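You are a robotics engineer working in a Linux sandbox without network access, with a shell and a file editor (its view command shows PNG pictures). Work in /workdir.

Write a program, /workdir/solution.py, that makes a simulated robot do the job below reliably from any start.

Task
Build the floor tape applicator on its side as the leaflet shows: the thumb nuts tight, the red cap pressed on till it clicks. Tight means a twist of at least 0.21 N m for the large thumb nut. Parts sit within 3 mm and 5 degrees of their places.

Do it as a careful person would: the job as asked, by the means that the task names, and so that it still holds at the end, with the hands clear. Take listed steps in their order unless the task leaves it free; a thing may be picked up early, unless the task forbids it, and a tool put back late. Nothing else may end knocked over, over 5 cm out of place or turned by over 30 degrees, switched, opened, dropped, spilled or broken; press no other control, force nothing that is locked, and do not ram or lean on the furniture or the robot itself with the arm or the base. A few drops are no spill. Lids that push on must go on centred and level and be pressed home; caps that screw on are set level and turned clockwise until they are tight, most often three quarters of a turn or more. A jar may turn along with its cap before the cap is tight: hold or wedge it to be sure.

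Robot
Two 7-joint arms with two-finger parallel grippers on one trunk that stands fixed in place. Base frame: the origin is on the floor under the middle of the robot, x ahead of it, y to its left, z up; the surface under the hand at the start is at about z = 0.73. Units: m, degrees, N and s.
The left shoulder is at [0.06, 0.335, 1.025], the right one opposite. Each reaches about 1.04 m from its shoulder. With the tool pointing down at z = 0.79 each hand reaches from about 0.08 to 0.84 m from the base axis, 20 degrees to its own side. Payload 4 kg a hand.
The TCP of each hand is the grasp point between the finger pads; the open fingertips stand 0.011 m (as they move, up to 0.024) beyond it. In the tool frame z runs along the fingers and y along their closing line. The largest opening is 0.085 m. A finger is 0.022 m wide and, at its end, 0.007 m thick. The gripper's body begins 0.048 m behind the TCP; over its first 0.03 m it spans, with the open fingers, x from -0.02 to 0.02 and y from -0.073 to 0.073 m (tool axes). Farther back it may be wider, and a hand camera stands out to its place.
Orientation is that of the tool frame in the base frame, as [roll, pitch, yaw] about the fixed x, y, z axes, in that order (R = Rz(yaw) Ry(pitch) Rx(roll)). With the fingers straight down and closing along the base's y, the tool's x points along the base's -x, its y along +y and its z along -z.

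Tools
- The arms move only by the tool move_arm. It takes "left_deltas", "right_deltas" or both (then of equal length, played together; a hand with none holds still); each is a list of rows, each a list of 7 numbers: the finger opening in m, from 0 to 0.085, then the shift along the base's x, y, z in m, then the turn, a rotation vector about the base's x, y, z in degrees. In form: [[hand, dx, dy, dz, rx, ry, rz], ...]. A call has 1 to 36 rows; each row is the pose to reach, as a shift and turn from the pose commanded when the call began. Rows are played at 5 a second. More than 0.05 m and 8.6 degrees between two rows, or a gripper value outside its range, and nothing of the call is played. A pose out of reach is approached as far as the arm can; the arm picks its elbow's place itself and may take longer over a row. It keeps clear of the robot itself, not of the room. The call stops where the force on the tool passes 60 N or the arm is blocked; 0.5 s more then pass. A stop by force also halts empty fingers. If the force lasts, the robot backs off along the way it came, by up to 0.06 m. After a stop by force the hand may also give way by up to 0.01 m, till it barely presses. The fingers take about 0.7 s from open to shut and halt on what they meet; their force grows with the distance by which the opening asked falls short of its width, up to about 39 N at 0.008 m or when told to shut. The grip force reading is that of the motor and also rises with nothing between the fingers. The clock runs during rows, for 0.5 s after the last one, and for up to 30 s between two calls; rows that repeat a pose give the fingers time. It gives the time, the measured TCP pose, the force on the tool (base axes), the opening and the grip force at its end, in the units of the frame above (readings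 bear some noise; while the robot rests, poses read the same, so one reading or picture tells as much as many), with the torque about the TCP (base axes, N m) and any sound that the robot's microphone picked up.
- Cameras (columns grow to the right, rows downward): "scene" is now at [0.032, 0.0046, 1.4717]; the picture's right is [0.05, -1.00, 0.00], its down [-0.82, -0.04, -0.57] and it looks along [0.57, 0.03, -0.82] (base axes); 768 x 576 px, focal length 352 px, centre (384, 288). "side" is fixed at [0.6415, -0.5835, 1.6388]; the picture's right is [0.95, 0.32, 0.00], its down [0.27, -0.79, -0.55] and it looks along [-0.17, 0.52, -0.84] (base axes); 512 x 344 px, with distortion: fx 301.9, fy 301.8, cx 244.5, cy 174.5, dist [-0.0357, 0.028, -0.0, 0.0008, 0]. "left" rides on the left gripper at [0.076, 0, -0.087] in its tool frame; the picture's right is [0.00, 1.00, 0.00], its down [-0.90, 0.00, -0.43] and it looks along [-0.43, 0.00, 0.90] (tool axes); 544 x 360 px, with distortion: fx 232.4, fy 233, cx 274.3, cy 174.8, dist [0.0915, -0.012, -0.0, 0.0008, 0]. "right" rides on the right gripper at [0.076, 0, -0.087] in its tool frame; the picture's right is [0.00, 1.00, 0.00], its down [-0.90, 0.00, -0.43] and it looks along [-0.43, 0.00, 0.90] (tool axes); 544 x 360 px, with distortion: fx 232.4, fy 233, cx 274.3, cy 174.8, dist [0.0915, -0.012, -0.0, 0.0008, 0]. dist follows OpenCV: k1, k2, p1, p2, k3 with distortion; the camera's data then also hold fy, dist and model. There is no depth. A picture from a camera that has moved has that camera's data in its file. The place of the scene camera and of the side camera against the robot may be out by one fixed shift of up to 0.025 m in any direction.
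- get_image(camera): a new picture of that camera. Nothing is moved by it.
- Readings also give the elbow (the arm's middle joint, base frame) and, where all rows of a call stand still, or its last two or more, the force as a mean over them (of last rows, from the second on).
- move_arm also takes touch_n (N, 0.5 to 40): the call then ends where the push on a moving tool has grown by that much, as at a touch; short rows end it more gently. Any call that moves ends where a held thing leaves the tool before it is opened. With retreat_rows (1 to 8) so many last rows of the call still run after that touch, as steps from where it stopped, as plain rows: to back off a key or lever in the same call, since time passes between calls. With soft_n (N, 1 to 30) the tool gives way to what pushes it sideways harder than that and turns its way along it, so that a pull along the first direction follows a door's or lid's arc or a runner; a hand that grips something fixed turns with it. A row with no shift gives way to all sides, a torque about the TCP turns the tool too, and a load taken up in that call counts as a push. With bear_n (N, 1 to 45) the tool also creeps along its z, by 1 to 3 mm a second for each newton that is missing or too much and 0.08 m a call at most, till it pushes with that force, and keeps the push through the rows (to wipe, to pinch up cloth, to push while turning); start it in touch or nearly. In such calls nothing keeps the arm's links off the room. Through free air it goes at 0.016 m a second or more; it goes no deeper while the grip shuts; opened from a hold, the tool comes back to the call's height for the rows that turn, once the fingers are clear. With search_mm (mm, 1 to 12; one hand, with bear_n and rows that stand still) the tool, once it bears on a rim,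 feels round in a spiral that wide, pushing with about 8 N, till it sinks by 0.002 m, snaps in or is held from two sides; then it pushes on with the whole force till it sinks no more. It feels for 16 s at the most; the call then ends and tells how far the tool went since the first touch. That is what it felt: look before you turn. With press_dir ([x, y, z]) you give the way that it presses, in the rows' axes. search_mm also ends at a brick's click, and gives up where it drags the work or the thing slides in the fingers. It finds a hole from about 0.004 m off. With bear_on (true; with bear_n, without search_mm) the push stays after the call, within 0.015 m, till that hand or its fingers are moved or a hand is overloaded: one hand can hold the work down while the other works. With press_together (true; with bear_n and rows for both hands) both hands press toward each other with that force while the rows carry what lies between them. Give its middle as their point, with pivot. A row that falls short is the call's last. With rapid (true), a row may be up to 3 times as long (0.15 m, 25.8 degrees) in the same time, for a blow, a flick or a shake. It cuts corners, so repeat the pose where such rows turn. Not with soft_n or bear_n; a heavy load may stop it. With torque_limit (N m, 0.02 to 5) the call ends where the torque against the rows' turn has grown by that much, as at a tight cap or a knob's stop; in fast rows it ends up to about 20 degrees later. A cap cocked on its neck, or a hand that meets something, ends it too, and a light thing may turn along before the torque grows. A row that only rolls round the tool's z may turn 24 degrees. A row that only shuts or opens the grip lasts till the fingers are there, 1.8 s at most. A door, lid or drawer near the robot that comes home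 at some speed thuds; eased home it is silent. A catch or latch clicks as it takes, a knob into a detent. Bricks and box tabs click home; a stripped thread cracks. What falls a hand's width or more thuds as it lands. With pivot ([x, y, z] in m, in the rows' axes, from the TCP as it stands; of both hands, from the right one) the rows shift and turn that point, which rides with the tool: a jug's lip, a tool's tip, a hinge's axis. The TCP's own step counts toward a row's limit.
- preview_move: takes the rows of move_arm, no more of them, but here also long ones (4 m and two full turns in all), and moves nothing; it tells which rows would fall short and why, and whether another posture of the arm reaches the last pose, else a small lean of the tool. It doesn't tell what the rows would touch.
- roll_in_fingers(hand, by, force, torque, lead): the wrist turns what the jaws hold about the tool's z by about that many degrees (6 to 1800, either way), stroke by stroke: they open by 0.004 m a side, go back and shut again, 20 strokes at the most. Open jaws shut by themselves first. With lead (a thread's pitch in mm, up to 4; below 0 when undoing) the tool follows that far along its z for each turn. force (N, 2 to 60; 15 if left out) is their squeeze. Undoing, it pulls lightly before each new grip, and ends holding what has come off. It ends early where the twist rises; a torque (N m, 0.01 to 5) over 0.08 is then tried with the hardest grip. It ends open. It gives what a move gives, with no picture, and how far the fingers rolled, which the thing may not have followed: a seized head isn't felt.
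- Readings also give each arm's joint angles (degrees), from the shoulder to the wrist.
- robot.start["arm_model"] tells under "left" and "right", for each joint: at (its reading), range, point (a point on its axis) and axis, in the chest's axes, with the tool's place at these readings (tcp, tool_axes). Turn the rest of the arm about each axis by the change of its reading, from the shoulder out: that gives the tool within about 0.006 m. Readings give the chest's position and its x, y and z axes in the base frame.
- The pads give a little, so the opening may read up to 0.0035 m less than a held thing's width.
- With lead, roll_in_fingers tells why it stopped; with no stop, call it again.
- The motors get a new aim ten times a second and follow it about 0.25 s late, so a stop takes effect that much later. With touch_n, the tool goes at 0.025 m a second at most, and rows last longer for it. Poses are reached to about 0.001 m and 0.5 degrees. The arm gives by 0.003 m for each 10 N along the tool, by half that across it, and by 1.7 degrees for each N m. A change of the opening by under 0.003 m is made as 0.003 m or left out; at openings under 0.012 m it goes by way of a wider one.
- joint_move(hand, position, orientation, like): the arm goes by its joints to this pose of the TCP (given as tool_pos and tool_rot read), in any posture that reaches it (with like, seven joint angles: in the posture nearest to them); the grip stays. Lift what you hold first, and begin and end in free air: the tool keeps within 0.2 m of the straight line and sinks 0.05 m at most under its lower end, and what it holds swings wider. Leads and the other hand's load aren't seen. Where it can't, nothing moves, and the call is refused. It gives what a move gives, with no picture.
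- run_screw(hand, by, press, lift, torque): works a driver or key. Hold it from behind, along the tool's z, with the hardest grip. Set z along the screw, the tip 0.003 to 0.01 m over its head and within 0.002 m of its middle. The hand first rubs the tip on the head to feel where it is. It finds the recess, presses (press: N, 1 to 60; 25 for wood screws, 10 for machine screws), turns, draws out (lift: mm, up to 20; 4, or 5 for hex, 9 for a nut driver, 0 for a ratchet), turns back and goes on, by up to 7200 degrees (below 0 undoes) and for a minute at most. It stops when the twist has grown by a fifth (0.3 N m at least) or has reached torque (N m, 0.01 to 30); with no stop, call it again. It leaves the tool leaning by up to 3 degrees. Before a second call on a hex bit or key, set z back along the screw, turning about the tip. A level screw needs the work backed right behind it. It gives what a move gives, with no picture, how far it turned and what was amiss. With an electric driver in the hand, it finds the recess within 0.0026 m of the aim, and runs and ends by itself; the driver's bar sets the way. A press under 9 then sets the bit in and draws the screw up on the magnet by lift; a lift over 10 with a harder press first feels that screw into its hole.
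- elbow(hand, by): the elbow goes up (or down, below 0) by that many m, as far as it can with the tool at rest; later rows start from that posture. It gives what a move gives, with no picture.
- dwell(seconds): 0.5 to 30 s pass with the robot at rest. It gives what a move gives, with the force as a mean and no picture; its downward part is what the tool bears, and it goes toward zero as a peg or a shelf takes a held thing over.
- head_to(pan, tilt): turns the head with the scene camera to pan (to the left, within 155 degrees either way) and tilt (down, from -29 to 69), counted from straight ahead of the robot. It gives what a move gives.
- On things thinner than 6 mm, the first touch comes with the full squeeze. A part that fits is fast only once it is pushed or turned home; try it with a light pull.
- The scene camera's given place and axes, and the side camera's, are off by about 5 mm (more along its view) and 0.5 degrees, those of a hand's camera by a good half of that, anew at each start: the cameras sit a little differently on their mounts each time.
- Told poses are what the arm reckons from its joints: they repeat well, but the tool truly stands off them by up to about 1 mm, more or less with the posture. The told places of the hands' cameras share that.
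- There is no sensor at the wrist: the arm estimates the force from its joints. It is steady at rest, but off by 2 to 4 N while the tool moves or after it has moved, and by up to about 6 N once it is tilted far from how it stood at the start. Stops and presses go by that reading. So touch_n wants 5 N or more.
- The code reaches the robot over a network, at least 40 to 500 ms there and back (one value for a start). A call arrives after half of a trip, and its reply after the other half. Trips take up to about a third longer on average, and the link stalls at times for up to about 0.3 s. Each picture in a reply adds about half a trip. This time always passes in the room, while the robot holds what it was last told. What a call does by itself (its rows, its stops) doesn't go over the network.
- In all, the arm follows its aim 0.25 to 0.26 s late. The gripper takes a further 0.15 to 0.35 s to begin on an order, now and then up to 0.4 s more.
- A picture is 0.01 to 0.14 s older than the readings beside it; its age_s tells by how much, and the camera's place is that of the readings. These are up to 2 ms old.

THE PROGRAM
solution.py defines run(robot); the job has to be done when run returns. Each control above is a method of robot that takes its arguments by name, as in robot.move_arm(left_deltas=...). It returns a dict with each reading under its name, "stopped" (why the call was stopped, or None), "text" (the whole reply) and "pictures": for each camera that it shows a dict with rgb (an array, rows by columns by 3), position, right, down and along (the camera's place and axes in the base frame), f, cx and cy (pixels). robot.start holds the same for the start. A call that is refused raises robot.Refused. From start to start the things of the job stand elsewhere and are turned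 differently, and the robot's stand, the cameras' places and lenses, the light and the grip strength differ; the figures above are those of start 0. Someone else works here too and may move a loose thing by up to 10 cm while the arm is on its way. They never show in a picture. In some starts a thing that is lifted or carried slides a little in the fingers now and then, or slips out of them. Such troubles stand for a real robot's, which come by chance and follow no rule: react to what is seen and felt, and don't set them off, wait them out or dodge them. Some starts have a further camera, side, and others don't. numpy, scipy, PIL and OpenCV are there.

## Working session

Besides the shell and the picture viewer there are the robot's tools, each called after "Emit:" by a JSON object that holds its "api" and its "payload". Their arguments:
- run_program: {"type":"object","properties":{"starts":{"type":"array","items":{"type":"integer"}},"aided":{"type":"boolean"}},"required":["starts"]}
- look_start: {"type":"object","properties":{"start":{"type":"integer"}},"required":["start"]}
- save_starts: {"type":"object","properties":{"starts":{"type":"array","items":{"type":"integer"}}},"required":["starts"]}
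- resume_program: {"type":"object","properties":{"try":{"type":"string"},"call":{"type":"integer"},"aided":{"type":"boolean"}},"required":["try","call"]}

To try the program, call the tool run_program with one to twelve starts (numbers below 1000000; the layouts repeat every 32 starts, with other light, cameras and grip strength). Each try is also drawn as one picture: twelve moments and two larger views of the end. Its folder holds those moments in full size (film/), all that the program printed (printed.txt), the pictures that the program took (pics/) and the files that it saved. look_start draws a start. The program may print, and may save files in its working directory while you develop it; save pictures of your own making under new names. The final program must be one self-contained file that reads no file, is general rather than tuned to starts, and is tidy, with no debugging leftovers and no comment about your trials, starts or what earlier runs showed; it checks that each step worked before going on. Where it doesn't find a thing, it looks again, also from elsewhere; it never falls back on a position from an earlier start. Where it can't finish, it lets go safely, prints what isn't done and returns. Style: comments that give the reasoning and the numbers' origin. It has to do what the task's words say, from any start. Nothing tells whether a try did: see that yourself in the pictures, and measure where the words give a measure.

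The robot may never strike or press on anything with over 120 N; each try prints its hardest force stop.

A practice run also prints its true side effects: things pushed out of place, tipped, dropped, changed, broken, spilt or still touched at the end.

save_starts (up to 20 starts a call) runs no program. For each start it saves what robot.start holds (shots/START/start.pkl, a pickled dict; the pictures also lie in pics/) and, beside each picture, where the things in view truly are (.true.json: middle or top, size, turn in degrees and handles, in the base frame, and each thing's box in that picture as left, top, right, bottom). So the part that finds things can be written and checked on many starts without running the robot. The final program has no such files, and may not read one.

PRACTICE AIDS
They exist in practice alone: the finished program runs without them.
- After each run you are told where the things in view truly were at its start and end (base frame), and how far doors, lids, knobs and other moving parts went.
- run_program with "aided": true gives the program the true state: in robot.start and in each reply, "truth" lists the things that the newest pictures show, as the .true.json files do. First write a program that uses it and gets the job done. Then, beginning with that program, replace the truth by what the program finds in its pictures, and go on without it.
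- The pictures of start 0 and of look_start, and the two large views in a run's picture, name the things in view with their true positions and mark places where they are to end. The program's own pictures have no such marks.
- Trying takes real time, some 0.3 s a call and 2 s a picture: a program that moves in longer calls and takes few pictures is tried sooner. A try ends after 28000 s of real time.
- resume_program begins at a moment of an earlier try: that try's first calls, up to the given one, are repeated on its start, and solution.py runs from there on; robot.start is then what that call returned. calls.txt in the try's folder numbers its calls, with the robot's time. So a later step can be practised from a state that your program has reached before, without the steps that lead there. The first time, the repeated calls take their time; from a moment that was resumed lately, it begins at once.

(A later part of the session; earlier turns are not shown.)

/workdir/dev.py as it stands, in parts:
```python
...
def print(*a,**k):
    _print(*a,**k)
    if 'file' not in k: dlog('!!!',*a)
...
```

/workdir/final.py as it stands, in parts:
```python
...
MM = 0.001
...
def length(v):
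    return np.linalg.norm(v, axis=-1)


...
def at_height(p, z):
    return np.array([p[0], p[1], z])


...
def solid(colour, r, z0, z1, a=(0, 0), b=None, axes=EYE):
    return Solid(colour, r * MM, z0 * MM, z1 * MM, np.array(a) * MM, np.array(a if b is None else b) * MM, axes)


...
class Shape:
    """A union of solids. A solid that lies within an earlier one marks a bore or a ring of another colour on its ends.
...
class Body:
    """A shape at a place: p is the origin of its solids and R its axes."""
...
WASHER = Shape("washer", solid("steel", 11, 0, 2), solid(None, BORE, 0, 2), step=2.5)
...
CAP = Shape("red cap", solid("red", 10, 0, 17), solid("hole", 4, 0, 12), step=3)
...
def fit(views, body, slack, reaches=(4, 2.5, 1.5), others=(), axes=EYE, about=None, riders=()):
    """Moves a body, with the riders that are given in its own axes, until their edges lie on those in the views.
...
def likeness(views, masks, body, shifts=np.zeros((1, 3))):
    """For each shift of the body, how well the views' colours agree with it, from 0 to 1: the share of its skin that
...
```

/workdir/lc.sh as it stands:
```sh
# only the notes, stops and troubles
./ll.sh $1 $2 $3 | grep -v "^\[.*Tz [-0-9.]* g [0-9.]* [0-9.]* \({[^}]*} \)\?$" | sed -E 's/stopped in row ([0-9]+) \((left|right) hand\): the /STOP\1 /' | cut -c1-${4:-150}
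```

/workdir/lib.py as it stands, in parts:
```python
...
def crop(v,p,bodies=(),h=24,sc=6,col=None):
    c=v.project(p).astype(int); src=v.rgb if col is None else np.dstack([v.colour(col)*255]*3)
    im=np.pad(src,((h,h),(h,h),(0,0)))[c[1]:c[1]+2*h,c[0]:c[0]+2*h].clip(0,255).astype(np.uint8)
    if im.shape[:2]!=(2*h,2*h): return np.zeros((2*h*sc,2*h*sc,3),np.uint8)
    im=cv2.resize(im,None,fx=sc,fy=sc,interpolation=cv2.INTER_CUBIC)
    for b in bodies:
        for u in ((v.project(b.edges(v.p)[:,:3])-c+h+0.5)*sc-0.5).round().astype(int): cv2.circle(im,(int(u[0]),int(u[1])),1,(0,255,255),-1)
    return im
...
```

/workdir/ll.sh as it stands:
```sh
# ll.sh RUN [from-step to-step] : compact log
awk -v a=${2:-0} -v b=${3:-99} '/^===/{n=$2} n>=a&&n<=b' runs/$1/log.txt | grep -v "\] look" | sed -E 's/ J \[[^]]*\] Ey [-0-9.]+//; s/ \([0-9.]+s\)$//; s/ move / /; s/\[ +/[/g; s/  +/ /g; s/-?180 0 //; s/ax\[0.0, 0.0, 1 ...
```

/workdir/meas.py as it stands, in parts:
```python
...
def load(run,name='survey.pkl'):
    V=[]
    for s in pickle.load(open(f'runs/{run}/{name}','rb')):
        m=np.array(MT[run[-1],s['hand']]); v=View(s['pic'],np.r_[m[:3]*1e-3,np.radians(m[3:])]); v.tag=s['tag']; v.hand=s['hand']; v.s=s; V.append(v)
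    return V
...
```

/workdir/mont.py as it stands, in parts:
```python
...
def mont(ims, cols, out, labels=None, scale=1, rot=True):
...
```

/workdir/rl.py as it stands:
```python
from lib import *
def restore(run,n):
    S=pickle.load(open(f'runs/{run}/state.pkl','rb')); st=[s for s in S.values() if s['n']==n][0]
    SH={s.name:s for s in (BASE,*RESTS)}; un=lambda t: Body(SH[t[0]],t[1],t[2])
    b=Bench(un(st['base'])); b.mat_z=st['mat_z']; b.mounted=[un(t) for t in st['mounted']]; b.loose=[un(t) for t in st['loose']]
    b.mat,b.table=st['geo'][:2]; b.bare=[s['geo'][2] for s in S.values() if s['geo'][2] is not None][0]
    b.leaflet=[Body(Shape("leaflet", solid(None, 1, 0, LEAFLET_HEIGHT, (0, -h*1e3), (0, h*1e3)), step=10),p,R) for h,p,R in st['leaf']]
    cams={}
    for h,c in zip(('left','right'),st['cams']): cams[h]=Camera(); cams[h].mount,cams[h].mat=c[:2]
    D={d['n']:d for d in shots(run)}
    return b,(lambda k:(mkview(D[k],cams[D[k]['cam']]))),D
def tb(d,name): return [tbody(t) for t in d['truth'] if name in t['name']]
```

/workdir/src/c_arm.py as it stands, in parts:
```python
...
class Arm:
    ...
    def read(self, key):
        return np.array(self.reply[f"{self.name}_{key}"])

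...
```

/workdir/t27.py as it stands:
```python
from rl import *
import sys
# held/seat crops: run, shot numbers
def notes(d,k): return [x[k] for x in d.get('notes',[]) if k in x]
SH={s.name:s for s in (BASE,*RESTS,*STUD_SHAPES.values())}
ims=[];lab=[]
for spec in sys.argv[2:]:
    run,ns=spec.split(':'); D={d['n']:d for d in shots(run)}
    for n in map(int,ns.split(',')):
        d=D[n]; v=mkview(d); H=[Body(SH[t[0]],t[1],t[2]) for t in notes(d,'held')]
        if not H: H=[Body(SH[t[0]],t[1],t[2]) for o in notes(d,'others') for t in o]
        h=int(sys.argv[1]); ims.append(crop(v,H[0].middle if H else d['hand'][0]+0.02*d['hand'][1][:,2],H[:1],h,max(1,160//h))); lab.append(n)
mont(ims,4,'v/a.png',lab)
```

View /workdir/v/a.png

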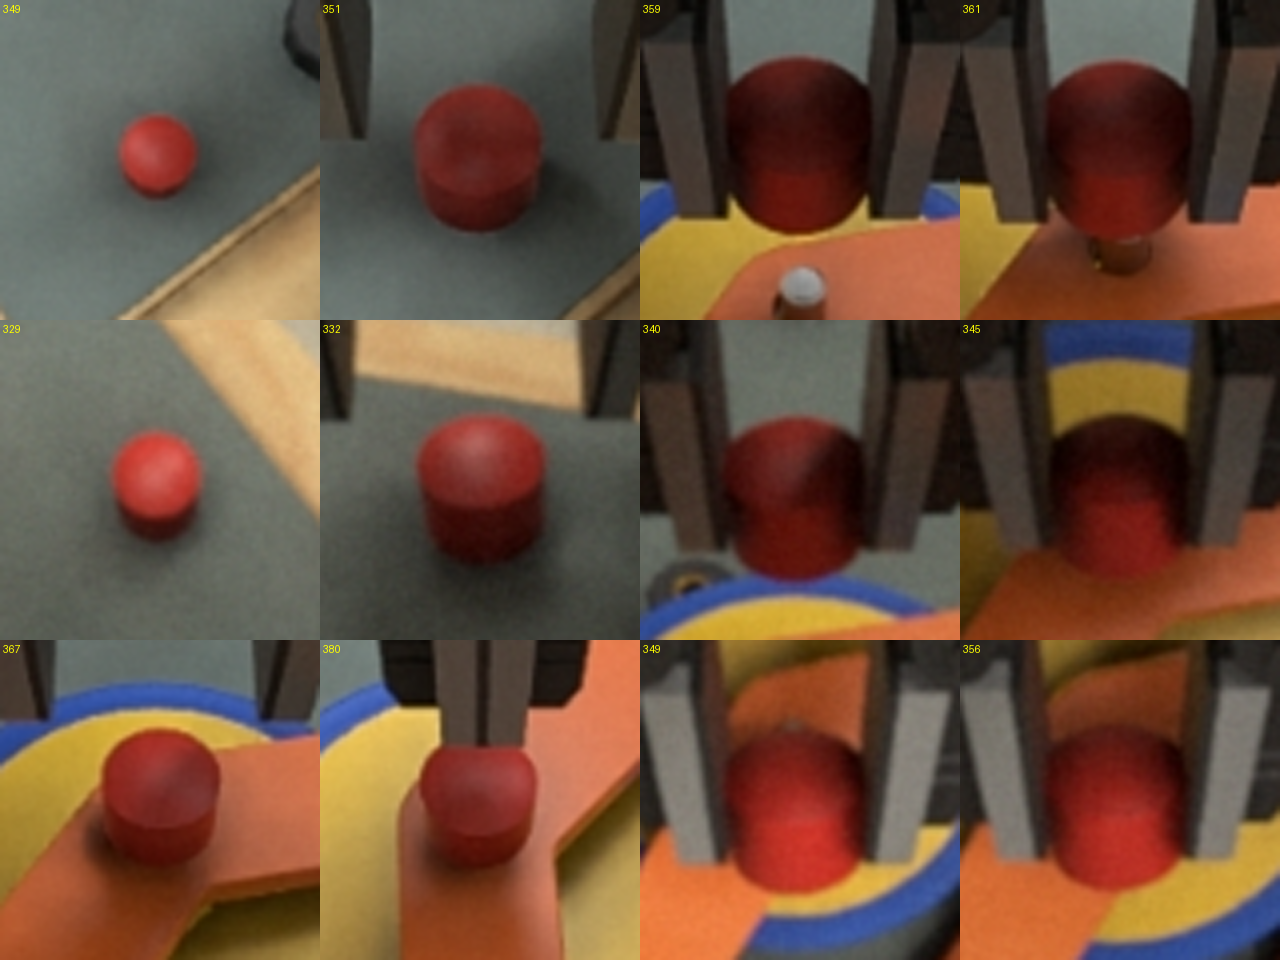

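```bash
cd /workdir && export OMP_NUM_THREADS=1 && cat > t30.py <<'E'
from rl import *
for run,ns,p in (('023_start3',(349,351),(719.4,-464.1)),('023_start2',(329,332),(320.2,-348.3))):
    b,V,D=restore(run,13); vs=[V(n) for n in ns]
    for r in (9.5,10,10.5):
        out=[]
        for h in (12,13,14,15,16,17,18):
            sh=Shape('c',solid('red',r,0,h),step=3); body=Body(sh,[p[0]*MM,p[1]*MM,b.mat_z])
            f,q=fit(vs,body,(5,5,0,0,0,0)); out.append(f'{h}:{q:.2f}/{likeness(vs,[v.free for v in vs],f)[0]:.2f}')
        print(run,r,*out)
ims=[]
for run,n in (('023_start3',351),('023_start2',332),('023_start3',359),('023_start2',340)):
    b,V,D=restore(run,13); v=V(n); d=D[n]
    p=d['hand'][0]+0.02*d['hand'][1][:,2] if n in (359,340) else np.array({351:[.7194,-.4641,.749],332:[.3202,-.3483,.749]}[n])
    body=Body(CAP,at_height(p,b.mat_z))
    if n in (359,340):
        h={359:([0.6,-0.5,28.2],0),340:([3.1,0,32.2],12)}[n]
        body=Body(CAP,d['hand'][0]+d['hand'][1]@np.array(h[0])*MM)
    ims+=[crop(v,body.middle,[body],32,5),crop(v,body.middle,[],32,5,'red')]
mont(ims,4,'v/a.png',['']*8)
E
python3 t30.py
```

```text
023_start3 9.5 12:0.54/0.94 13:0.60/0.94 14:0.65/0.94 15:0.76/0.94 16:0.73/0.94 17:0.58/0.94 18:0.56/0.91
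023_start3 10 12:0.90/0.94 13:0.95/0.94 14:0.92/0.94 15:0.77/0.92 16:0.70/0.92 17:0.57/0.92 18:0.49/0.90
023_start3 10.5 12:0.81/0.94 13:0.66/0.94 14:0.60/0.93 15:0.46/0.92 16:0.43/0.91 17:0.43/0.89 18:0.43/0.87
023_start2 9.5 12:0.52/0.79 13:0.76/0.79 14:0.73/0.81 15:0.71/0.80 16:0.58/0.79 17:0.52/0.77 18:0.55/0.74
023_start2 10 12:0.70/0.80 13:0.89/0.80 14:0.91/0.80 15:0.67/0.77 16:0.41/0.77 17:0.52/0.73 18:0.58/0.70
023_start2 10.5 12:0.56/0.80 13:0.56/0.80 14:0.46/0.79 15:0.40/0.75 16:0.39/0.71 17:0.40/0.69 18:0.51/0.65
```

View /workdir/v/a.png

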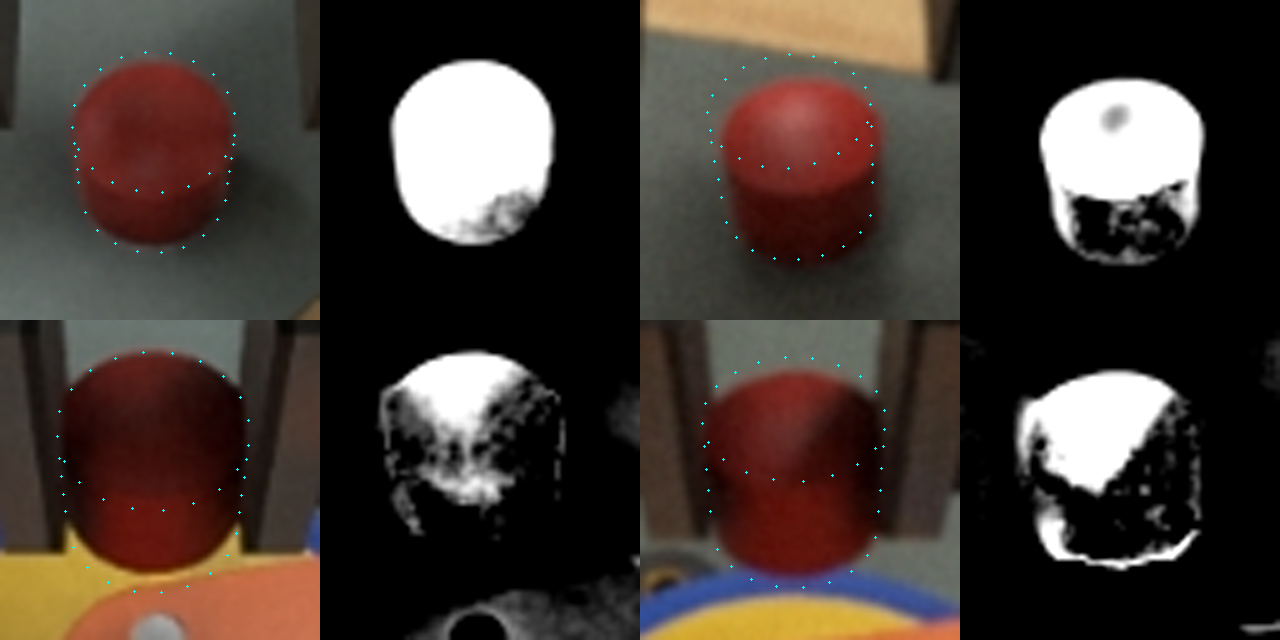

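```bash
cd /workdir && ./ll.sh 023_start2 13 13 | tail -n +82 | cut -c1-150 | tail -50
```

```text
[412] t687.8 l [570.8 517.4 900.5] [180 12 -30] F [-0.7 -1.4 2.3] Tz -0.04 g 50.4 0.1 
 # choose red cap [567.7 520.5 738.8]  left pitch 12 cost 0.67 direct True 
[414] t690.2 l [571.6 518.9 784.8] [180 12 -30] F [-2.1 -0.2 1.7] Tz 0.16 g 32.5 0.0 
[416] t691.4 l [574.1 520.8 776.9] [180 12 -30] F [-1. -2.6 0.1] Tz -0.03 g 32.5 0.0 
[417] t693.0 l [574.8 520.7 768.9] [180 12 -30] F [-3.9 -3.3 1.2] Tz -0.1 g 32.5 0.0 {'touch_n': 8} stopped in row 5 (left hand): the force on the too
!!! red cap on S: a finger met something beside the red cap
[418] t695.0 l [574.8 520.7 901.4] [180 12 -30] F [-0.9 -2. 0.6] Tz -0.31 g 32.5 0.1 
 # choose red cap [567.7 520.5 738.8]  left pitch -12 cost 0.81 direct True 
[419] t698.8 l [564.7 516.4 901. ] [-180 -12 45] F [-2.6 -3.9 -1.1] Tz -0.01 g 50.4 0.1 
 # choose red cap [577.7 523.7 738.8]  left pitch -12 cost 0.70 direct True 
[421] t701.1 l [575.7 520. 787.5] [-180 -14 44] F [-3. -5.3 4.5] Tz -0.13 g 32.5 0.0 
[423] t702.2 l [575.7 518.2 778.9] [-180 -13 45] F [-3.4 -9. 5.7] Tz -0.03 g 32.5 0.0 
[424] t703.3 l [575.5 518.1 776.9] [-180 -13 45] F [-2.1 -0.1 1. ] Tz 0.06 g 32.5 0.0 {'touch_n': 8} stopped in row 2 (left hand): the force on the to
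!!! red cap on S: a finger met something beside the red cap
[425] t705.3 l [575.2 517.7 901.3] [-180 -12 45] F [-0.5 -1.5 1.5] Tz 0.13 g 32.5 0.1 
 # choose red cap [577.7 523.7 738.8]  left pitch -12 cost 1.80 direct True 
[426] t707.8 l [572.2 513.8 900.6] [-179 -13 16] F [-8.2 -15.7 2. ] Tz 1.05 g 50.4 0.8 
!!! red cap on S: the left arm fell short by 9 mm and 1 degrees
 # choose red cap [577.7 523.7 738.8]  left pitch 12 cost 2.19 direct True 
[427] t710.8 l [582.2 515.4 905. ] [-178 12 -15] F [-17.2 -26.8 5.9] Tz 0.44 g 50.4 0.1 
!!! red cap on S: the left arm fell short by 8 mm and 2 degrees
 # choose red cap [577.7 523.7 738.8]  left pitch 12 cost 2.26 direct True 
[428] t713.4 l [582.7 531.9 900.7] [178 14 -46] F [-5.3 -9. 3.9] Tz -0.35 g 50.4 0.4 
!!! red cap on S: the left arm fell short by 11 mm and 3 degrees
 # choose red cap [577.7 523.7 738.8]  left pitch 12 cost 2.22 direct True 
[429] t715.9 l [577.9 525.4 899.9] [179 12 -74] F [-0.3 0.1 0.6] Tz 0.15 g 50.4 0.1 
 # choose red cap [577.4 519.4 738. ] ax[0.05, -0.03, 1.0] left pitch 12 cost 2.51 direct True 
[431] t718.8 l [578.8 514.9 785.4] [178 15 -79] F [-1. -1. 1.5] Tz 0.13 g 32.5 0.0 
!!! red cap on S: the red cap isn't where it was
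[433] t720.9 l [578.5 514.6 901.6] [178 14 -79] F [-0.7 -2. 1. ] Tz 0.03 g 32.5 0.1 
 # choose red cap [578.2 515.8 738.8] ax[0.0, -0.0, 1.0] left pitch 12 cost 2.13 direct True 
[434] t723.0 l [578.5 512.2 901.4] [180 12 -86] F [-1.3 -1.3 1.6] Tz 0.06 g 50.4 0.1 
 # choose red cap [577.8 517.7 739. ] ax[-0.03, 0.03, 1.0] left pitch 12 cost 2.18 direct True 
[436] t725.8 l [576.5 513.9 785.7] [-178 10 -89] F [-0.8 -2.3 -0.5] Tz 0.11 g 32.5 0.0 
[438] t727.1 l [577. 514.4 778.5] [-180 12 -89] F [-1.6 -0.8 0.4] Tz -0.04 g 32.5 0.1 
[439] t729.0 l [576.7 514.3 766. ] [-180 12 -89] F [-1.4 -0.3 3. ] Tz -0.07 g 32.5 0.6 {'touch_n': 8} stopped in row 6 (left hand): the force on the t
!!! red cap on S: a finger met something beside the red cap
[440] t731.0 l [576.9 513.9 901.2] [-180 12 -89] F [-1.4 0. 1.2] Tz 0.1 g 32.5 0.1 
 # choose red cap [577.8 517.7 739. ] ax[-0.03, 0.03, 1.0] left pitch -12 cost 2.61 direct True 
[441] t734.1 l [575.6 514.5 900.8] [-169 -1 -21] F [-0.3 -1.3 0.4] Tz 0.08 g 50.4 0.0 
[442] t736.7 l [575.2 512.8 900.8] [178 -12 46] F [0.6 -3.5 0.1] Tz 0.02 g 50.4 0.0 
 # choose red cap [568.5 527. 739.1] ax[-0.06, 0.08, 0.99] left pitch -12 cost 3.18 direct True 
[444] t740.9 l [578.6 513.3 905.1] [178 -11 128] F [11.2 -23.1 4.2] Tz 0.07 g 50.4 0.1 
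!!! red cap on S: the left arm fell short by 15 mm and 5 degrees
 # choose red cap [568.5 527. 739.1] ax[-0.06, 0.08, 0.99] left pitch -12 cost 3.84 direct True 
[445] t743.1 l [568. 506.9 907.5] [173 -13 114] F [-2.4 0.4 0.4] Tz 0.17 g 50.4 0.1 stopped in row 6 (left hand): the force on the tool passed its lim
!!! red cap on S: the left arm was stopped: stopped in row 6 (left hand): the force on the tool passed its limit at 84 N (the readings are from after 
!!! Stopped: the red cap couldn't be put on S. Not done: red cap on S, thumb nut on A, thumb nut on P, thumb nut on H
[446] t746.7 l [427.5 439.9 953.4] [-171 3 7] F [-0.6 1.2 1.5] Tz 0.1 g 85.3 0.0 
!!! While withdrawing: the left arm fell short by 3 mm and 5 degrees
```

```bash
cd /workdir && ./lc.sh 023_start4 13 13 130 | head -30; echo; ./lc.sh 023_start5 13 13 130 | head -32; echo;  ./ll.sh 023_start0 11 11 | cut -c1-150 | head -48
```

```text
=== 13 red cap S call 332 t635.9
 # choose red cap [669.4 -416.1 744.4] ax[-0.07, 0.06, 1.0] right pitch 0 cost 0.95 direct True 
 # choose red cap [668. -414.7 748.5] ax[0.0, -0.0, 1.0] right pitch 0 cost 0.38 direct True 
 # take held [0.1 -0. 29. ] ax[0.0, 0.0, -1.0]
 # measure_held slid[] q0.47 [-0.6 -0. 29. ] ax[0.025, -0.0, -1.0] 
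 # track [437.4 49.9 739.7] -89.61 q0.70 
 # measure_held slid[] q0.55 [-1. -0. 29.] ax[0.037, 0.0, -0.999] 
 # track [437.8 50.2 739.8] -89.73 q0.71 
[349] t668.3 r [533.3 -44. 871.2] [-180 -2 120] F [1.1 -0.3 0.5] Tz -0.06 g 19.5 42.0 {'touch_n': 6} STOP4 force on the tool chang
 # track [437.5 50. 739.5] -89.59 q0.74 
 # on_stud -0.0
 # track [437.5 50.1 739.8] -89.85 q0.78 
 # on_stud 0.31
 # track [437.4 50.6 740.1] -89.69 q0.71 
 # on_stud 0.36
 # look_at_seat None
!!! red cap on S: the red cap isn't on its stud
 # add_found ('red cap', False)
 # add_found ('red cap', 'red cap [499. 103.2 750. ] ax[-0.71, 0.7, -0.0]')
 # choose red cap [499. 103.2 750. ] ax[-0.71, 0.7, -0.0] left pitch -60 cost 4.84 direct True 
 # add_found ('red cap', False)
 # add_found ('red cap', False)
 # add_found ('red cap', 'red cap [619.2 609.9 740. ] ax[-0.09, -1.0, -0.0]')
 # choose red cap [619.2 609.9 740. ] ax[-0.09, -1.0, -0.0] left pitch -48 cost 1.89 direct True 
 # choose red cap [618.6 600.8 740. ] ax[-0.07, -1.0, -0.0] left pitch -48 cost 1.89 direct True 
 # add_found ('red cap', 'red cap [618.3 589.6 738.5] ')
!!! red cap on S: the red cap isn't where it was
 # choose red cap [618.3 589.6 738.5]  left pitch 12 cost 0.63 direct True 
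 # choose red cap [619.1 597.7 738.5]  left pitch 12 cost 0.63 direct True 
[412] t786.7 l [620.8 592.8 775.3] [-180 13 -90] F [-0.3 -0.4 0.4] Tz -0.18 g 32.4 0.1 {'touch_n': 8} STOP3 force on the tool chan

=== 13 red cap S call 371 t603.9
 # choose red cap [713. -395.6 743.2] ax[-0.09, 0.04, 0.99] right pitch 0 cost 1.42 direct True 
 # choose red cap [712.5 -395.3 749.3]  right pitch 0 cost 0.38 direct True err [0.5 0.7 0.3] T0 y12.0
 # take held [0.3 -0. 30.6] ax[0.0, -0.0, -1.0]
 # measure_held slid[] q0.96 [-2.2 -0.3 31.2] ax[0.274, 0.0, -0.962] 
 # track [486.6 50. 740.1] -89.67 q0.62 
 # measure_held slid[] q0.81 [-5.7 -0.2 29.3] ax[0.68, 0.0, -0.734] 
 # track [486.8 50.5 740.3] -89.76 q0.61 
 # measure_held slid[] q1.32 [-6.3 -0.3 26. ] ax[0.787, 0.0, -0.616] 
 # track [486.9 50.6 740.4] -90.09 q0.58 
 # measure_held slid[] q1.44 [-6. -0.1 26. ] ax[0.788, 0.0, -0.616] 
 # track [486.9 50. 740.5] -89.70 q0.59 
 # measure_held slid[] q1.15 [-6.5 0. 25.9] ax[0.792, 0.0, -0.611] 
 # track [486.8 50.2 740.7] -89.67 q0.56 
[397] t642.6 r [591.1 -58.6 869.5] [179 -52 121] F [-2.2 1.8 1. ] Tz 0.02 g 19.9 29.5 {'touch_n': 6} STOP6 force on the tool chang
 # measure_held slid[] q1.36 [-7.5 -0.1 27.3] ax[0.8, -0.0, -0.6] 
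 # track [486.7 50.2 740.5] -89.73 q0.58 
[402] t648.4 r [590.8 -58.9 869.2] [-180 -53 120] F [-1.4 2.6 0.6] Tz 0.28 g 19.9 29.5 {'touch_n': 6} STOP8 force on the tool chan
[403] t661.8 r [592.1 -52.7 862.2] [180 -56 120] F [-3. -0.7 -0.5] Tz 0.1 g 19.9 29.7 {'bear_n': 7, 'search_mm': 4, 'press_dir': [
 # track [488.9 49. 740.6] -90.44 q0.61 
 # on_stud 0.55
 # track [488.8 48.3 740.2] -90.75 q0.68 
 # on_stud 0.39
 # track [489.2 48.8 740.7] -90.79 q0.73 
 # on_stud 0.48
 # look_at_seat None
!!! red cap on S: the red cap isn't on its stud
 # add_found ('red cap', False)
 # add_found ('red cap', 'red cap [546. 96.8 749.3] ')
 # choose red cap [546. 96.8 749.3]  left pitch -24 cost 1.69 direct True 
 # add_found ('red cap', False)
 # add_found ('red cap', False)

=== 11 washer P call 284 t575.1
 # choose washer [668.3 -49.9 749.3]  right pitch 0 cost 0.38 direct True err [0.3 0.1 0.3] T0 y-90.0
[285] t579.1 r [668.1 -50.9 901.3] [-30] F [-0.1 -0.7 -1. ] Tz 0.05 g 52.8 0.0 
 # choose washer [668.3 -49.9 749.3]  right pitch 0 cost 0.38 direct True err [0.3 0.1 0.3] T0 y-90.0
[287] t582.5 r [668. -50.1 786.9] [-30] F [0.1 1.7 -1. ] Tz 0.2 g 33.6 0.0 
[289] t584.4 r [667.8 -49.8 779.7] [-30] F [0.7 0.6 -0.4] Tz 0.09 g 33.6 0.0 
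[290] t585.9 r [667.9 -49.9 769.3] [-30] F [-0.4 0.6 1.2] Tz 0.0 g 33.6 0.0 {'touch_n': 8} 
[291] t587.9 r [667.8 -49.7 770.1] [-30] F [-0.4 0. -0.1] Tz 0.03 g 20.4 39.0 
[292] t589.6 r [667.6 -49.9 782.6] [-30] F [-0.6 -0.6 -0.2] Tz 0.15 g 20.4 39.4 
 # take held [0. 0. 21.3] ax[0.0, 0.0, -1.0]
[293] t591.8 r [667.9 -50.2 900.2] [-30] F [-0.7 0.3 -1.4] Tz 0.04 g 20.4 38.4 
[294] t594.8 r [433.9 -80.9 899.7] [31] F [2. -0.3 -0.4] Tz 0.23 g 20.4 38.8 
 # measure_held slid[0. 0. -1.] q1.52 [-0.1 -0.1 21.3] ax[0.0, -0.001, -1.0] err [-0.7 0. -0.7] T1 y-36.0
 # track [437.3 99.6 740. ] -89.52 q0.79 
[296] t597.6 r [434.5 -80.4 879.6] [30] F [0.5 -1.3 0.2] Tz 0.27 g 20.4 38.8 
 # measure_held slid[0. -0. -1.] q1.70 [-1.3 -0.2 21.3] ax[-0.062, -0.001, -0.998] err [-1.3 -1. -1. ] T1 y-36.0
 # track [437.4 99.6 740. ] -89.63 q0.80 
[298] t600.0 r [436.1 -79. 877. ] [180 4 30] F [0.5 -2. 0.6] Tz 0.07 g 20.4 39.5 
[299] t602.9 r [435.9 -79.2 871.6] [180 4 30] F [-0.5 -0.3 0.6] Tz 0.14 g 20.4 39.1 {'touch_n': 6} stopped in row 10 (right hand): the force on the to
[300] t604.5 r [436.6 -79.2 877.1] [180 4 30] F [0.7 2.3 -1. ] Tz 0.12 g 20.4 38.5 
[301] t605.6 r [437.9 -79.4 878. ] [180 4 30] F [0.8 1.6 -0.1] Tz 0.16 g 20.4 38.9 
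 # measure_held slid[1. 1. -0.] q1.43 [-1.5 0.2 24.3] ax[-0.024, -0.002, -1.0] err [-2.6 -1. -3.1] T4 y-36.0
 # track [437.4 99.7 739.9] -89.58 q0.84 
[303] t607.7 r [436.4 -79.6 882.4] [-180 1 30] F [2.7 0.9 -1.7] Tz 0.07 g 20.4 38.9 
 # measure_held slid[1. 1. -1.] q1.59 [-3.1 0.4 24.3] ax[-0.034, -0.002, -0.999] err [-3.6 -1.3 -4.1] T2 y-36.0
 # track [437.2 99.4 740. ] -89.56 q0.78 
[305] t610.0 r [438.2 -78.6 878.6] [-180 2 30] F [-0.1 0.5 0.2] Tz 0.04 g 20.4 38.7 
[306] t613.4 r [438. -78.4 872. ] [-180 2 30] F [-0.5 0.6 -0.8] Tz 0.1 g 20.4 38.4 {'touch_n': 6} stopped in row 11 (right hand): the force on the too
[307] t615.0 r [438.2 -78.3 871.8] [-180 2 30] F [-0.8 0.6 -4.2] Tz 0.23 g 20.4 39.3 {'touch_n': 10} stopped in row 2 (right hand): the force on the t
[308] t619.7 r [439.1 -77.7 870.6] [-180 2 30] F [-2.3 0.6 8.8] Tz 0.01 g 20.4 38.5 {'bear_n': 8, 'press_dir': [0, 0, -1]} 
[309] t621.0 r [439.1 -77.6 867. ] [-180 2 30] F [-2.2 -0.8 16. ] Tz 0.15 g 20.4 38.6 {'touch_n': 10} 
[310] t623.4 r [439.4 -77.7 861.9] [-180 2 31] F [-4.1 -1.3 18.7] Tz 0.1 g 20.4 38.8 {'touch_n': 6} 
[311] t625.7 r [439.8 -77.8 861.7] [-180 2 31] F [1.2 0.1 -0.7] Tz 0.08 g 30.0 0.1 
[312] t627.5 r [438.2 -78.6 890.3] [-180 2 31] F [1.8 -2.3 -1. ] Tz 0.1 g 30.0 0.1 
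!!! washer on P: the right arm fell short by 10 mm and 1 degrees
[313] t628.6 r [438.3 -78.7 900.3] [-180 2 31] F [1.3 -0.4 -1.2] Tz -0.04 g 30.0 0.1 
 # track [437.2 99.6 740. ] -89.51 q0.81 
 # on_stud 0.18
[315] t631.6 r [435. -80.1 930.3] [60] F [-0.2 0.3 -0.9] Tz 0.14 g 85.2 0.1 
 # track [437.4 99.6 740.3] -89.38 q0.86 
 # on_stud 0.5
[317] t635.2 r [435.4 -80.5 930.1] [-4] F [0.1 0.4 1.8] Tz 0.07 g 85.2 0.1 
[318] t637.7 r [435.3 -80.9 930.6] [-60] F [-2.3 1.8 -0.7] Tz 0.21 g 85.2 0.0 
[319] t639.5 r elbo [436. -80.5 930.3] [-60] F [0.4 1. 0.6] Tz 0.16 g 85.2 0.0 {'by': 0.3} 
 # track [436.7 99.4 739.8] -89.19 q0.67 
 # on_stud 0.54
 # look_at_seat None
!!! washer on P: the washer isn't on its stud
```

```bash
cd /workdir && export OMP_NUM_THREADS=1 && cat > t31.py <<'E'
from rl import *
for s in range(6):
    b,V,D=restore(f'023_start{s}',0)
    def ext(r):
        c,a,h=r; P=np.array([c+a@np.array([i*h[0],j*h[1],0]) for i in(-1,1) for j in(-1,1)]); return np.round([P[:,0].min(),P[:,0].max(),P[:,1].min()-b.base.p[1],P[:,1].max()-b.base.p[1]],3)
    print(s,np.round(b.base.p,3),'mat',ext(b.mat),'table',ext(b.table))
b,V,D=restore('023_start2',13)
ims=[V(n).rgb.astype(np.uint8) for n in (413,415)]
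b,V,D=restore('023_start4',13)
ns=[n for n in D if 400<n<412]; print(ns)
ims+=[V(n).rgb.astype(np.uint8) for n in ns[-2:]]
mont(ims,2,'v/a.png',['']*4)
E
python3 t31.py; grep -h "slid\[" runs/023_start*/log.txt | grep -E "slid\[[^]]*([3-9]\.|[0-9][0-9]\.)" | cut -c1-130 | head -20
```

```text
0 [0.44 0.1  0.74] mat [ 0.34  0.69 -0.52  0.37] table [ 0.31  0.86 -0.6   0.57]
1 [0.44 0.   0.74] mat [ 0.34  0.69 -0.52  0.37] table [ 0.3   0.86 -0.61  0.58]
2 [ 0.39 -0.    0.74] mat [ 0.29  0.64 -0.52  0.37] table [ 0.26  0.81 -0.61  0.58]
3 [0.49 0.   0.74] mat [ 0.39  0.74 -0.52  0.37] table [ 0.36  0.91 -0.61  0.57]
4 [0.44 0.05 0.74] mat [ 0.34  0.69 -0.52  0.37] table [ 0.3   0.86 -0.61  0.57]
5 [0.49 0.05 0.74] mat [ 0.39  0.74 -0.52  0.37] table [ 0.35  0.91 -0.6   0.57]
[401, 403, 405, 408, 410]
   # measure_held slid[-3. -0.  0.] q1.09 [-1.5 -0.5 45.4] ax[0.017, -0.001, -1.0] err [ 0.4 -1.3  0.3] T0 y-55.0 (0.2s)
   # measure_held slid[-1.  1.  3.] q1.44 [-45.6  99.1  19.9] ax[0.056, 0.025, -0.998] err [ 0.6 -1.  -0.2] T3 y-90.0 (0.3s)
   # measure_held slid[-1. -0.  4.] q1.50 [-45.6  99.   19.5] ax[0.061, 0.023, -0.998] err [-0.5 -1.   0.1] T1 y-89.0 (0.3s)
   # measure_held slid[-1.  0.  3.] q1.69 [ -1.8 -45.6  68.5] ax[0.006, -0.017, -1.0] err [ 0.  -0.6 -0.8] T0 y160.0 (0.2s)
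   # measure_held slid[-0. -0. 10.] q1.48 [-0.4  0.  72.9] ax[0.007, 0.009, -1.0] err [ 0.8 -0.2 -0.5] T1 y-64.0 (0.2s)
   # measure_held slid[ 0. -1. 10.] q1.62 [-0.6 -0.  73. ] ax[0.009, 0.011, -1.0] err [ 0.9 -0.6 -0.9] T0 y-64.0 (0.2s)
   # measure_held slid[-3.  1. -0.] q1.39 [-1.6  0.5 45.5] ax[0.03, -0.003, -1.0] err [ 0.9 -2.  -0. ] T0 y-6.0 (0.2s)
   # measure_held slid[-3.  1. -0.] q1.34 [-1.9  0.4 45.5] ax[0.034, -0.0, -0.999] err [ 0.8 -1.5 -0.2] T1 y-5.0 (0.2s)
   # measure_held slid[-1. -0. -3.] q1.55 [-44.6  99.1  19.2] ax[0.005, -0.005, -1.0] err [ 0.4 -1.2 -2.5] T0 y-89.0 (0.3s)
   # measure_held slid[ 1. -1. -4.] q1.30 [24.6  0.2 71.6] ax[0.014, -0.011, -1.0] err [ 0.2  1.  -1.5] T1 y45.0 (0.3s)
   # measure_held slid[ 1. -0. -5.] q1.44 [24.8  0.2 71.3] ax[0.013, -0.013, -1.0] err [ 0.5  0.6 -2. ] T0 y45.0 (0.3s)
```

View /workdir/v/a.png

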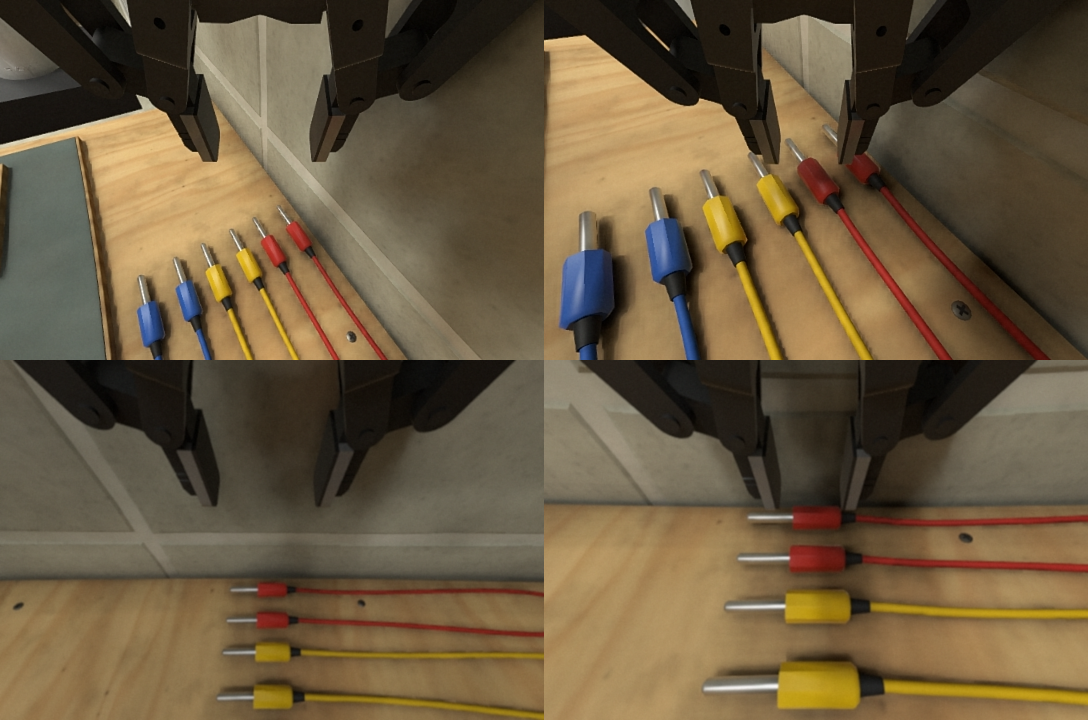

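```bash
cd /workdir && grep -l "slid\[-0. -0. 10" runs/023_start*/log.txt; f=$(grep -l "slid\[-0. -0. 10" runs/023_start*/log.txt); grep -B16 -A3 "slid\[-0. -0. 10" $f | grep -v look| sed -E 's/ J \[[^]]*\] Ey [-0-9.]+//; s/  +/ /g' | cut -c1-150; ./ll.sh 023_start5 10 10 | cut -c1-150 | head -40
```

```text
runs/023_start2/log.txt
=== 8 pressure roller P call 217 t374.3
 # choose pressure roller [ 377.6 -253.6 777.3] ax[0.0, 0.0, 1.0] right pitch 0 cost 0.55 direct True err [ 0.6 -0.6 0.3] T0 y-50.0 (0.1s)
[218] t377.9 l move [299.5 379.9 999.6] [-180 0 -90] F [ 0.2 -1.9 1.2] Tz 0.12 g 85.3 0.1 
[219] t379.7 r move [ 377.6 -253.1 898.4] [-180 0 90] F [-0.2 0.5 -1.4] Tz -0.16 g 80.3 0.0 
 # choose pressure roller [ 377.5 -253.5 777.3] ax[0.0, 0.0, 1.0] right pitch 0 cost 0.35 direct True err [ 0.5 -0.5 0.3] T0 y-50.0 (0.1s)
[221] t381.7 r move [ 376.8 -253.3 845.9] [-180 0 90] F [-0.8 1.2 -0.9] Tz -0.01 g 62.4 0.1 
[223] t382.9 r move [ 377.7 -253.2 840.1] [-180 0 90] F [ 0.6 0.6 -1.6] Tz 0.07 g 62.4 0.1 
[224] t385.5 r move [ 377.8 -253.1 803.1] [-180 0 90] F [-0.5 0.9 0.1] Tz -0.07 g 62.4 0.0 {'touch_n': 8} 
[225] t387.5 r move [ 377.6 -253.1 803.3] [-180 0 90] F [ 0.2 0.7 -0.6] Tz -0.09 g 49.1 36.3 
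[226] t388.9 r move [ 378.4 -253.4 814.7] [-180 0 90] F [-0.2 1.2 -1.8] Tz -0.04 g 49.1 37.0 
 # take held [ 0. 0. 62.1] ax[0.0, 0.0, -1.0] (0.2s)
[227] t390.9 r move [ 377.5 -253.7 938.3] [-180 0 90] F [-0.7 1.7 -1.8] Tz -0.13 g 49.1 36.4 
[228] t392.4 r move [ 384.2 -179.7 937.7] [-180 0 75] F [-0.1 1.4 -2.4] Tz -0.12 g 49.1 36.6 
 # measure_held slid[-0. -0. 10.] q1.48 [-0.4 0. 72.9] ax[0.007, 0.009, -1.0] err [ 0.8 -0.2 -0.5] T1 y-64.0 (0.2s)
 # track [388.4 -0.5 740.2] -89.84 q0.90 (0.1s)
[230] t394.0 r move [ 384.8 -180.3 931.4] [180 0 75] F [-0.4 0.7 -1.2] Tz -0.11 g 49.1 36.9 
=== 10 washer A call 284 t469.6
 # choose washer [717.2 -154. 749.8]  right pitch 0 cost 0.86 direct True err [-0.8 1. 0.8] T0 y-90.0
[285] t475.2 l [300.1 380.4 1000.1] [-90] F [-0.5 -2.1 1.8] Tz -0.01 g 84.7 0.0 
[286] t478.5 r [716.3 -154.1 899.4] [90] F [-2.5 1.2 -0.2] Tz 0.1 g 52.2 0.0 
 # choose washer [717.5 -154.3 749.8]  right pitch 0 cost 0.66 direct True err [-0.5 0.7 0.8] T0 y-90.0
[288] t482.3 r [717.5 -154.5 785.3] [90] F [-1. 1.1 -0.4] Tz 0.19 g 33.9 0.0 
[290] t483.2 r [717.7 -154.6 780.3] [90] F [-2.3 1.9 -0.6] Tz 0.24 g 33.9 0.1 
[291] t484.4 r [716.9 -154.4 770.2] [90] F [-1.6 1.3 -0.4] Tz 0.29 g 33.9 0.0 {'touch_n': 8} 
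[292] t485.9 r [716.9 -154.4 770.5] [90] F [-1.1 1.7 -0.2] Tz 0.26 g 22.0 29.8 
[293] t487.3 r [717.2 -154.4 782.9] [90] F [-2. -0.2 -0.8] Tz 0.03 g 22.0 29.2 
 # take held [0. 0. 21.3] ax[0.0, 0.0, -1.0]
[294] t489.1 r [717.3 -153.6 900.8] [90] F [-0.5 -0.1 -0.9] Tz 0.07 g 22.0 29.8 
[295] t491.4 r [594.9 -46.2 900.7] [26] F [-0.2 1. -1.1] Tz 0.06 g 22.0 29.6 
[296] t493.6 r [487.7 49.5 900.1] [-30] F [-0.7 0.3 -1.7] Tz 0.16 g 22.0 30.0 
 # measure_held slid[-0. -0. 1.] q1.10 [-0.2 -0.1 21.3] ax[-0.062, 0.001, -0.998] err [-0.2 0. 0.8] T0 y150.0
 # track [487.6 50.4 740.2] -89.91 q0.62 
[298] t495.6 r [488.5 49.5 880.2] [180 4 -30] F [-1.2 1.3 0. ] Tz 0.15 g 22.0 29.8 
 # measure_held slid[0. 0. 0.] q1.35 [-0.6 -0.2 21.3] ax[-0.079, 0.001, -0.997] err [-0.7 0.7 0.2] T4 y150.0
 # track [487.2 49.7 740.3] -89.94 q0.59 
[300] t497.0 r [488.3 48.5 876.9] [180 4 -30] F [-1.7 0.5 -0.5] Tz 0.08 g 22.0 29.5 
[301] t499.7 r [488.6 48.8 867.2] [180 4 -30] F [-0.8 0.7 -0.3] Tz 0.26 g 22.0 29.3 {'touch_n': 6} 
[302] t500.5 r [488.5 48.5 865.3] [180 4 -30] F [-0.7 0.7 -0.1] Tz 0.3 g 22.0 29.6 {'touch_n': 10} 
[303] t502.0 r [488.4 48.6 860.7] [180 4 -30] F [-0.6 0.2 -0.3] Tz 0.26 g 22.0 30.0 {'touch_n': 6} 
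[304] t503.4 r [488.4 48.6 860.6] [180 4 -30] F [-0.6 0. -0.1] Tz 0.26 g 29.7 0.0 
[305] t504.8 r [489. 48.4 901.8] [180 4 -30] F [-1.6 1.9 -1.3] Tz 0.02 g 30.1 0.1 
 # track [487.5 49.9 739.9] -90.00 q0.59 
 # on_stud 1.03
 # look_at_seat (array([0.6, -0.2, 4.5]), 'err [0.3 0.3 4.5] T0 y150.0')
!!! washer on A: the washer isn't down on its seat
 # choose washer [717.4 -99.3 749.8]  right pitch -12 cost 0.64 direct True err [-0.6 0.7 0.8] T0 y-90.0
[307] t509.3 r [714.1 -97.4 902.4] [180 -12 -30] F [-0.6 2.1 -1.1] Tz 0.13 g 52.2 0.0 
 # choose washer [717.3 -99.2 749.8]  right pitch -12 cost 0.64 direct True err [-0.7 0.8 0.8] T0 y-90.0
[309] t513.9 r [713.1 -97. 789.8] [180 -12 -30] F [-0.4 0.1 0.7] Tz 0.22 g 33.6 0.0 
[311] t514.8 r [713.8 -96.7 781.7] [180 -12 -30] F [-0.4 2.2 -0.6] Tz 0.13 g 33.9 0.0 
[312] t516.0 r [713.8 -97.4 770.2] [180 -12 -30] F [-0.7 1.6 -0.2] Tz 0.16 g 33.6 0.1 {'touch_n': 8} 
[313] t517.3 r [713.8 -97.4 770.2] [180 -12 -30] F [-0.6 1.6 -0.3] Tz 0.15 g 21.3 29.7 
[314] t518.7 r [713.7 -97.1 782.6] [180 -12 -30] F [-0.7 1.4 -1.6] Tz -0.07 g 21.3 29.6 
 # take held [-0.2 0. 21.3] ax[0.208, 0.0, -0.978]
[315] t520.6 r [713.6 -96.9 903.3] [180 -12 -30] F [-1.7 1.5 -0.7] Tz 0.11 g 21.3 30.0 
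[316] t523.1 r [483.9 51.4 901.6] [-180 -12 -30] F [0.3 1.1 -1.4] Tz 0.0 g 21.3 30.1 
```

```bash
cd /workdir && export OMP_NUM_THREADS=1 && python3 t27.py 40 023_start5:297,299,306 023_start0:295,297,302,304,314 023_start3:$(grep -B1 -E "# (on_stud|measure_held)" <(./ll.sh 023_start3 10 10; awk '/^=== 10/,/^=== 11/' runs/023_start3/log.txt) | grep -oE "^\[[0-9]+\] look" | tr -dc '0-9\n' | paste -sd,)
```

```text
(no output)
```

View /workdir/v/a.png

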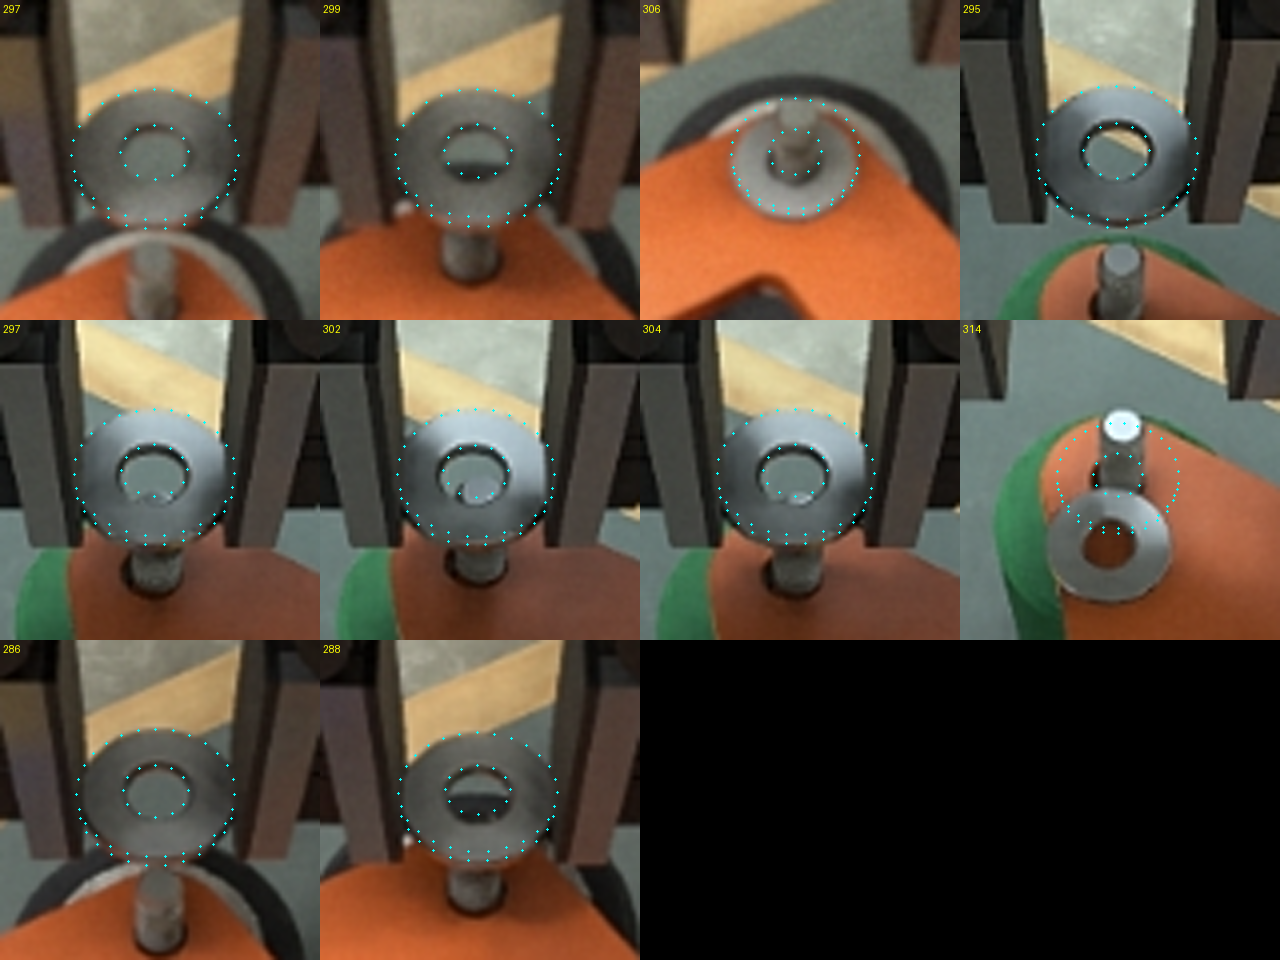

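```bash
cd /workdir && export OMP_NUM_THREADS=1 && cat > t32.py <<'E'
from rl import *
import re
def looks(run,step):
    t=open(f'runs/{run}/log.txt').read(); t=re.split(r'=== ',t); t=[x for x in t if x.startswith(f'{step} ')][0]
    return [int(n) for n in re.findall(r'\[(\d+)\] look',t)]
if __name__=='__main__':
  res={}
  for s in range(6):
    run=f'023_start{s}'
    for step in (10,11):
        b,V,D=restore(run,step); n=looks(run,step)[1]; v=V(n); d=D[n]
        W=min(tb(d,'washer') or [None],key=lambda w:w and length(w.middle-d['hand'][0]))
        if W is None or length(W.middle-d['hand'][0])>0.05: continue
        W=Body(WASHER,at_height(W.p,b.mat_z+0.008))
        for key,sh in [(('r',r),Shape('w',solid('steel',r,0,2),step=2)) for r in (10,10.25,10.5,10.75,11)]+[(('b',r),Shape('w',solid('steel',10.5,0,2),solid(None,r,0,2),step=2)) for r in (4,4.25,4.5,4.75,5)]:
            f,q=fit([v],Body(sh,W.p),(3,3,0,0,0,0)); res.setdefault(key,[]).append(q)
  for k in res: print(k,np.round(res[k],2),np.mean(res[k]).round(2))
E
python3 t32.py; python3 - <<'E'
import json,glob
f=sorted(glob.glob('/workdir/shots/5/pics/*scene*true.json'))[0]
for t in json.load(open(f)) if isinstance(json.load(open(f)),list) else json.load(open(f))['things']:
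    print(t['name'],t.get('size'))
E
```

```text
('r', 10) [0.45 0.68 0.58 0.52 0.52 0.45 0.52 0.61 0.48 0.55 0.42] 0.52
('r', 10.25) [0.69 0.44 0.75 0.62 0.66 0.47 0.72 0.66 0.31 0.56 0.44] 0.57
('r', 10.5) [0.94 0.84 0.81 0.84 0.84 0.84 0.88 0.84 0.91 0.84 0.53] 0.83
('r', 10.75) [1.   1.   0.97 0.97 1.   1.   0.79 0.91 1.   1.   1.  ] 0.97
('r', 11) [0.62 0.88 0.76 0.97 0.82 0.97 0.62 0.62 1.   0.71 1.  ] 0.82
('b', 4) [0.68 0.64 0.59 0.61 0.61 0.61 0.68 0.61 0.75 0.64 0.55] 0.63
('b', 4.25) [0.71 0.6  0.58 0.71 0.6  0.69 0.62 0.6  0.64 0.64 0.47] 0.62
('b', 4.5) [0.74 0.67 0.83 0.85 0.85 0.78 0.74 0.65 0.74 0.8  0.46] 0.74
('b', 4.75) [0.83 0.83 0.87 0.85 0.85 0.85 0.91 0.74 0.87 0.87 0.7 ] 0.83
('b', 5) [0.91 0.87 0.87 0.87 0.85 0.85 0.91 0.87 0.85 0.87 0.68] 0.86
applicator wheel [0.058, 0.058, 0.016]
applicator wheel [0.058, 0.058, 0.016]
axle spacer [0.018, 0.018, 0.042]
pressure roller [0.05, 0.05, 0.074]
guide roller [0.022, 0.022, 0.074]
spool disc [0.09, 0.09, 0.02]
blue court tape roll [0.112, 0.112, 0.05]
spool hub [0.09, 0.09, 0.049]
applicator handle [0.171, 0.034, 0.074]
side frame [0.218, 0.132, 0.008]
steel washer [0.022, 0.022, 0.002]
steel washer [0.022, 0.022, 0.002]
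large thumb nut [0.03, 0.03, 0.014]
large thumb nut [0.03, 0.03, 0.014]
large thumb nut [0.03, 0.03, 0.014]
spool cap [0.02, 0.02, 0.017]
```

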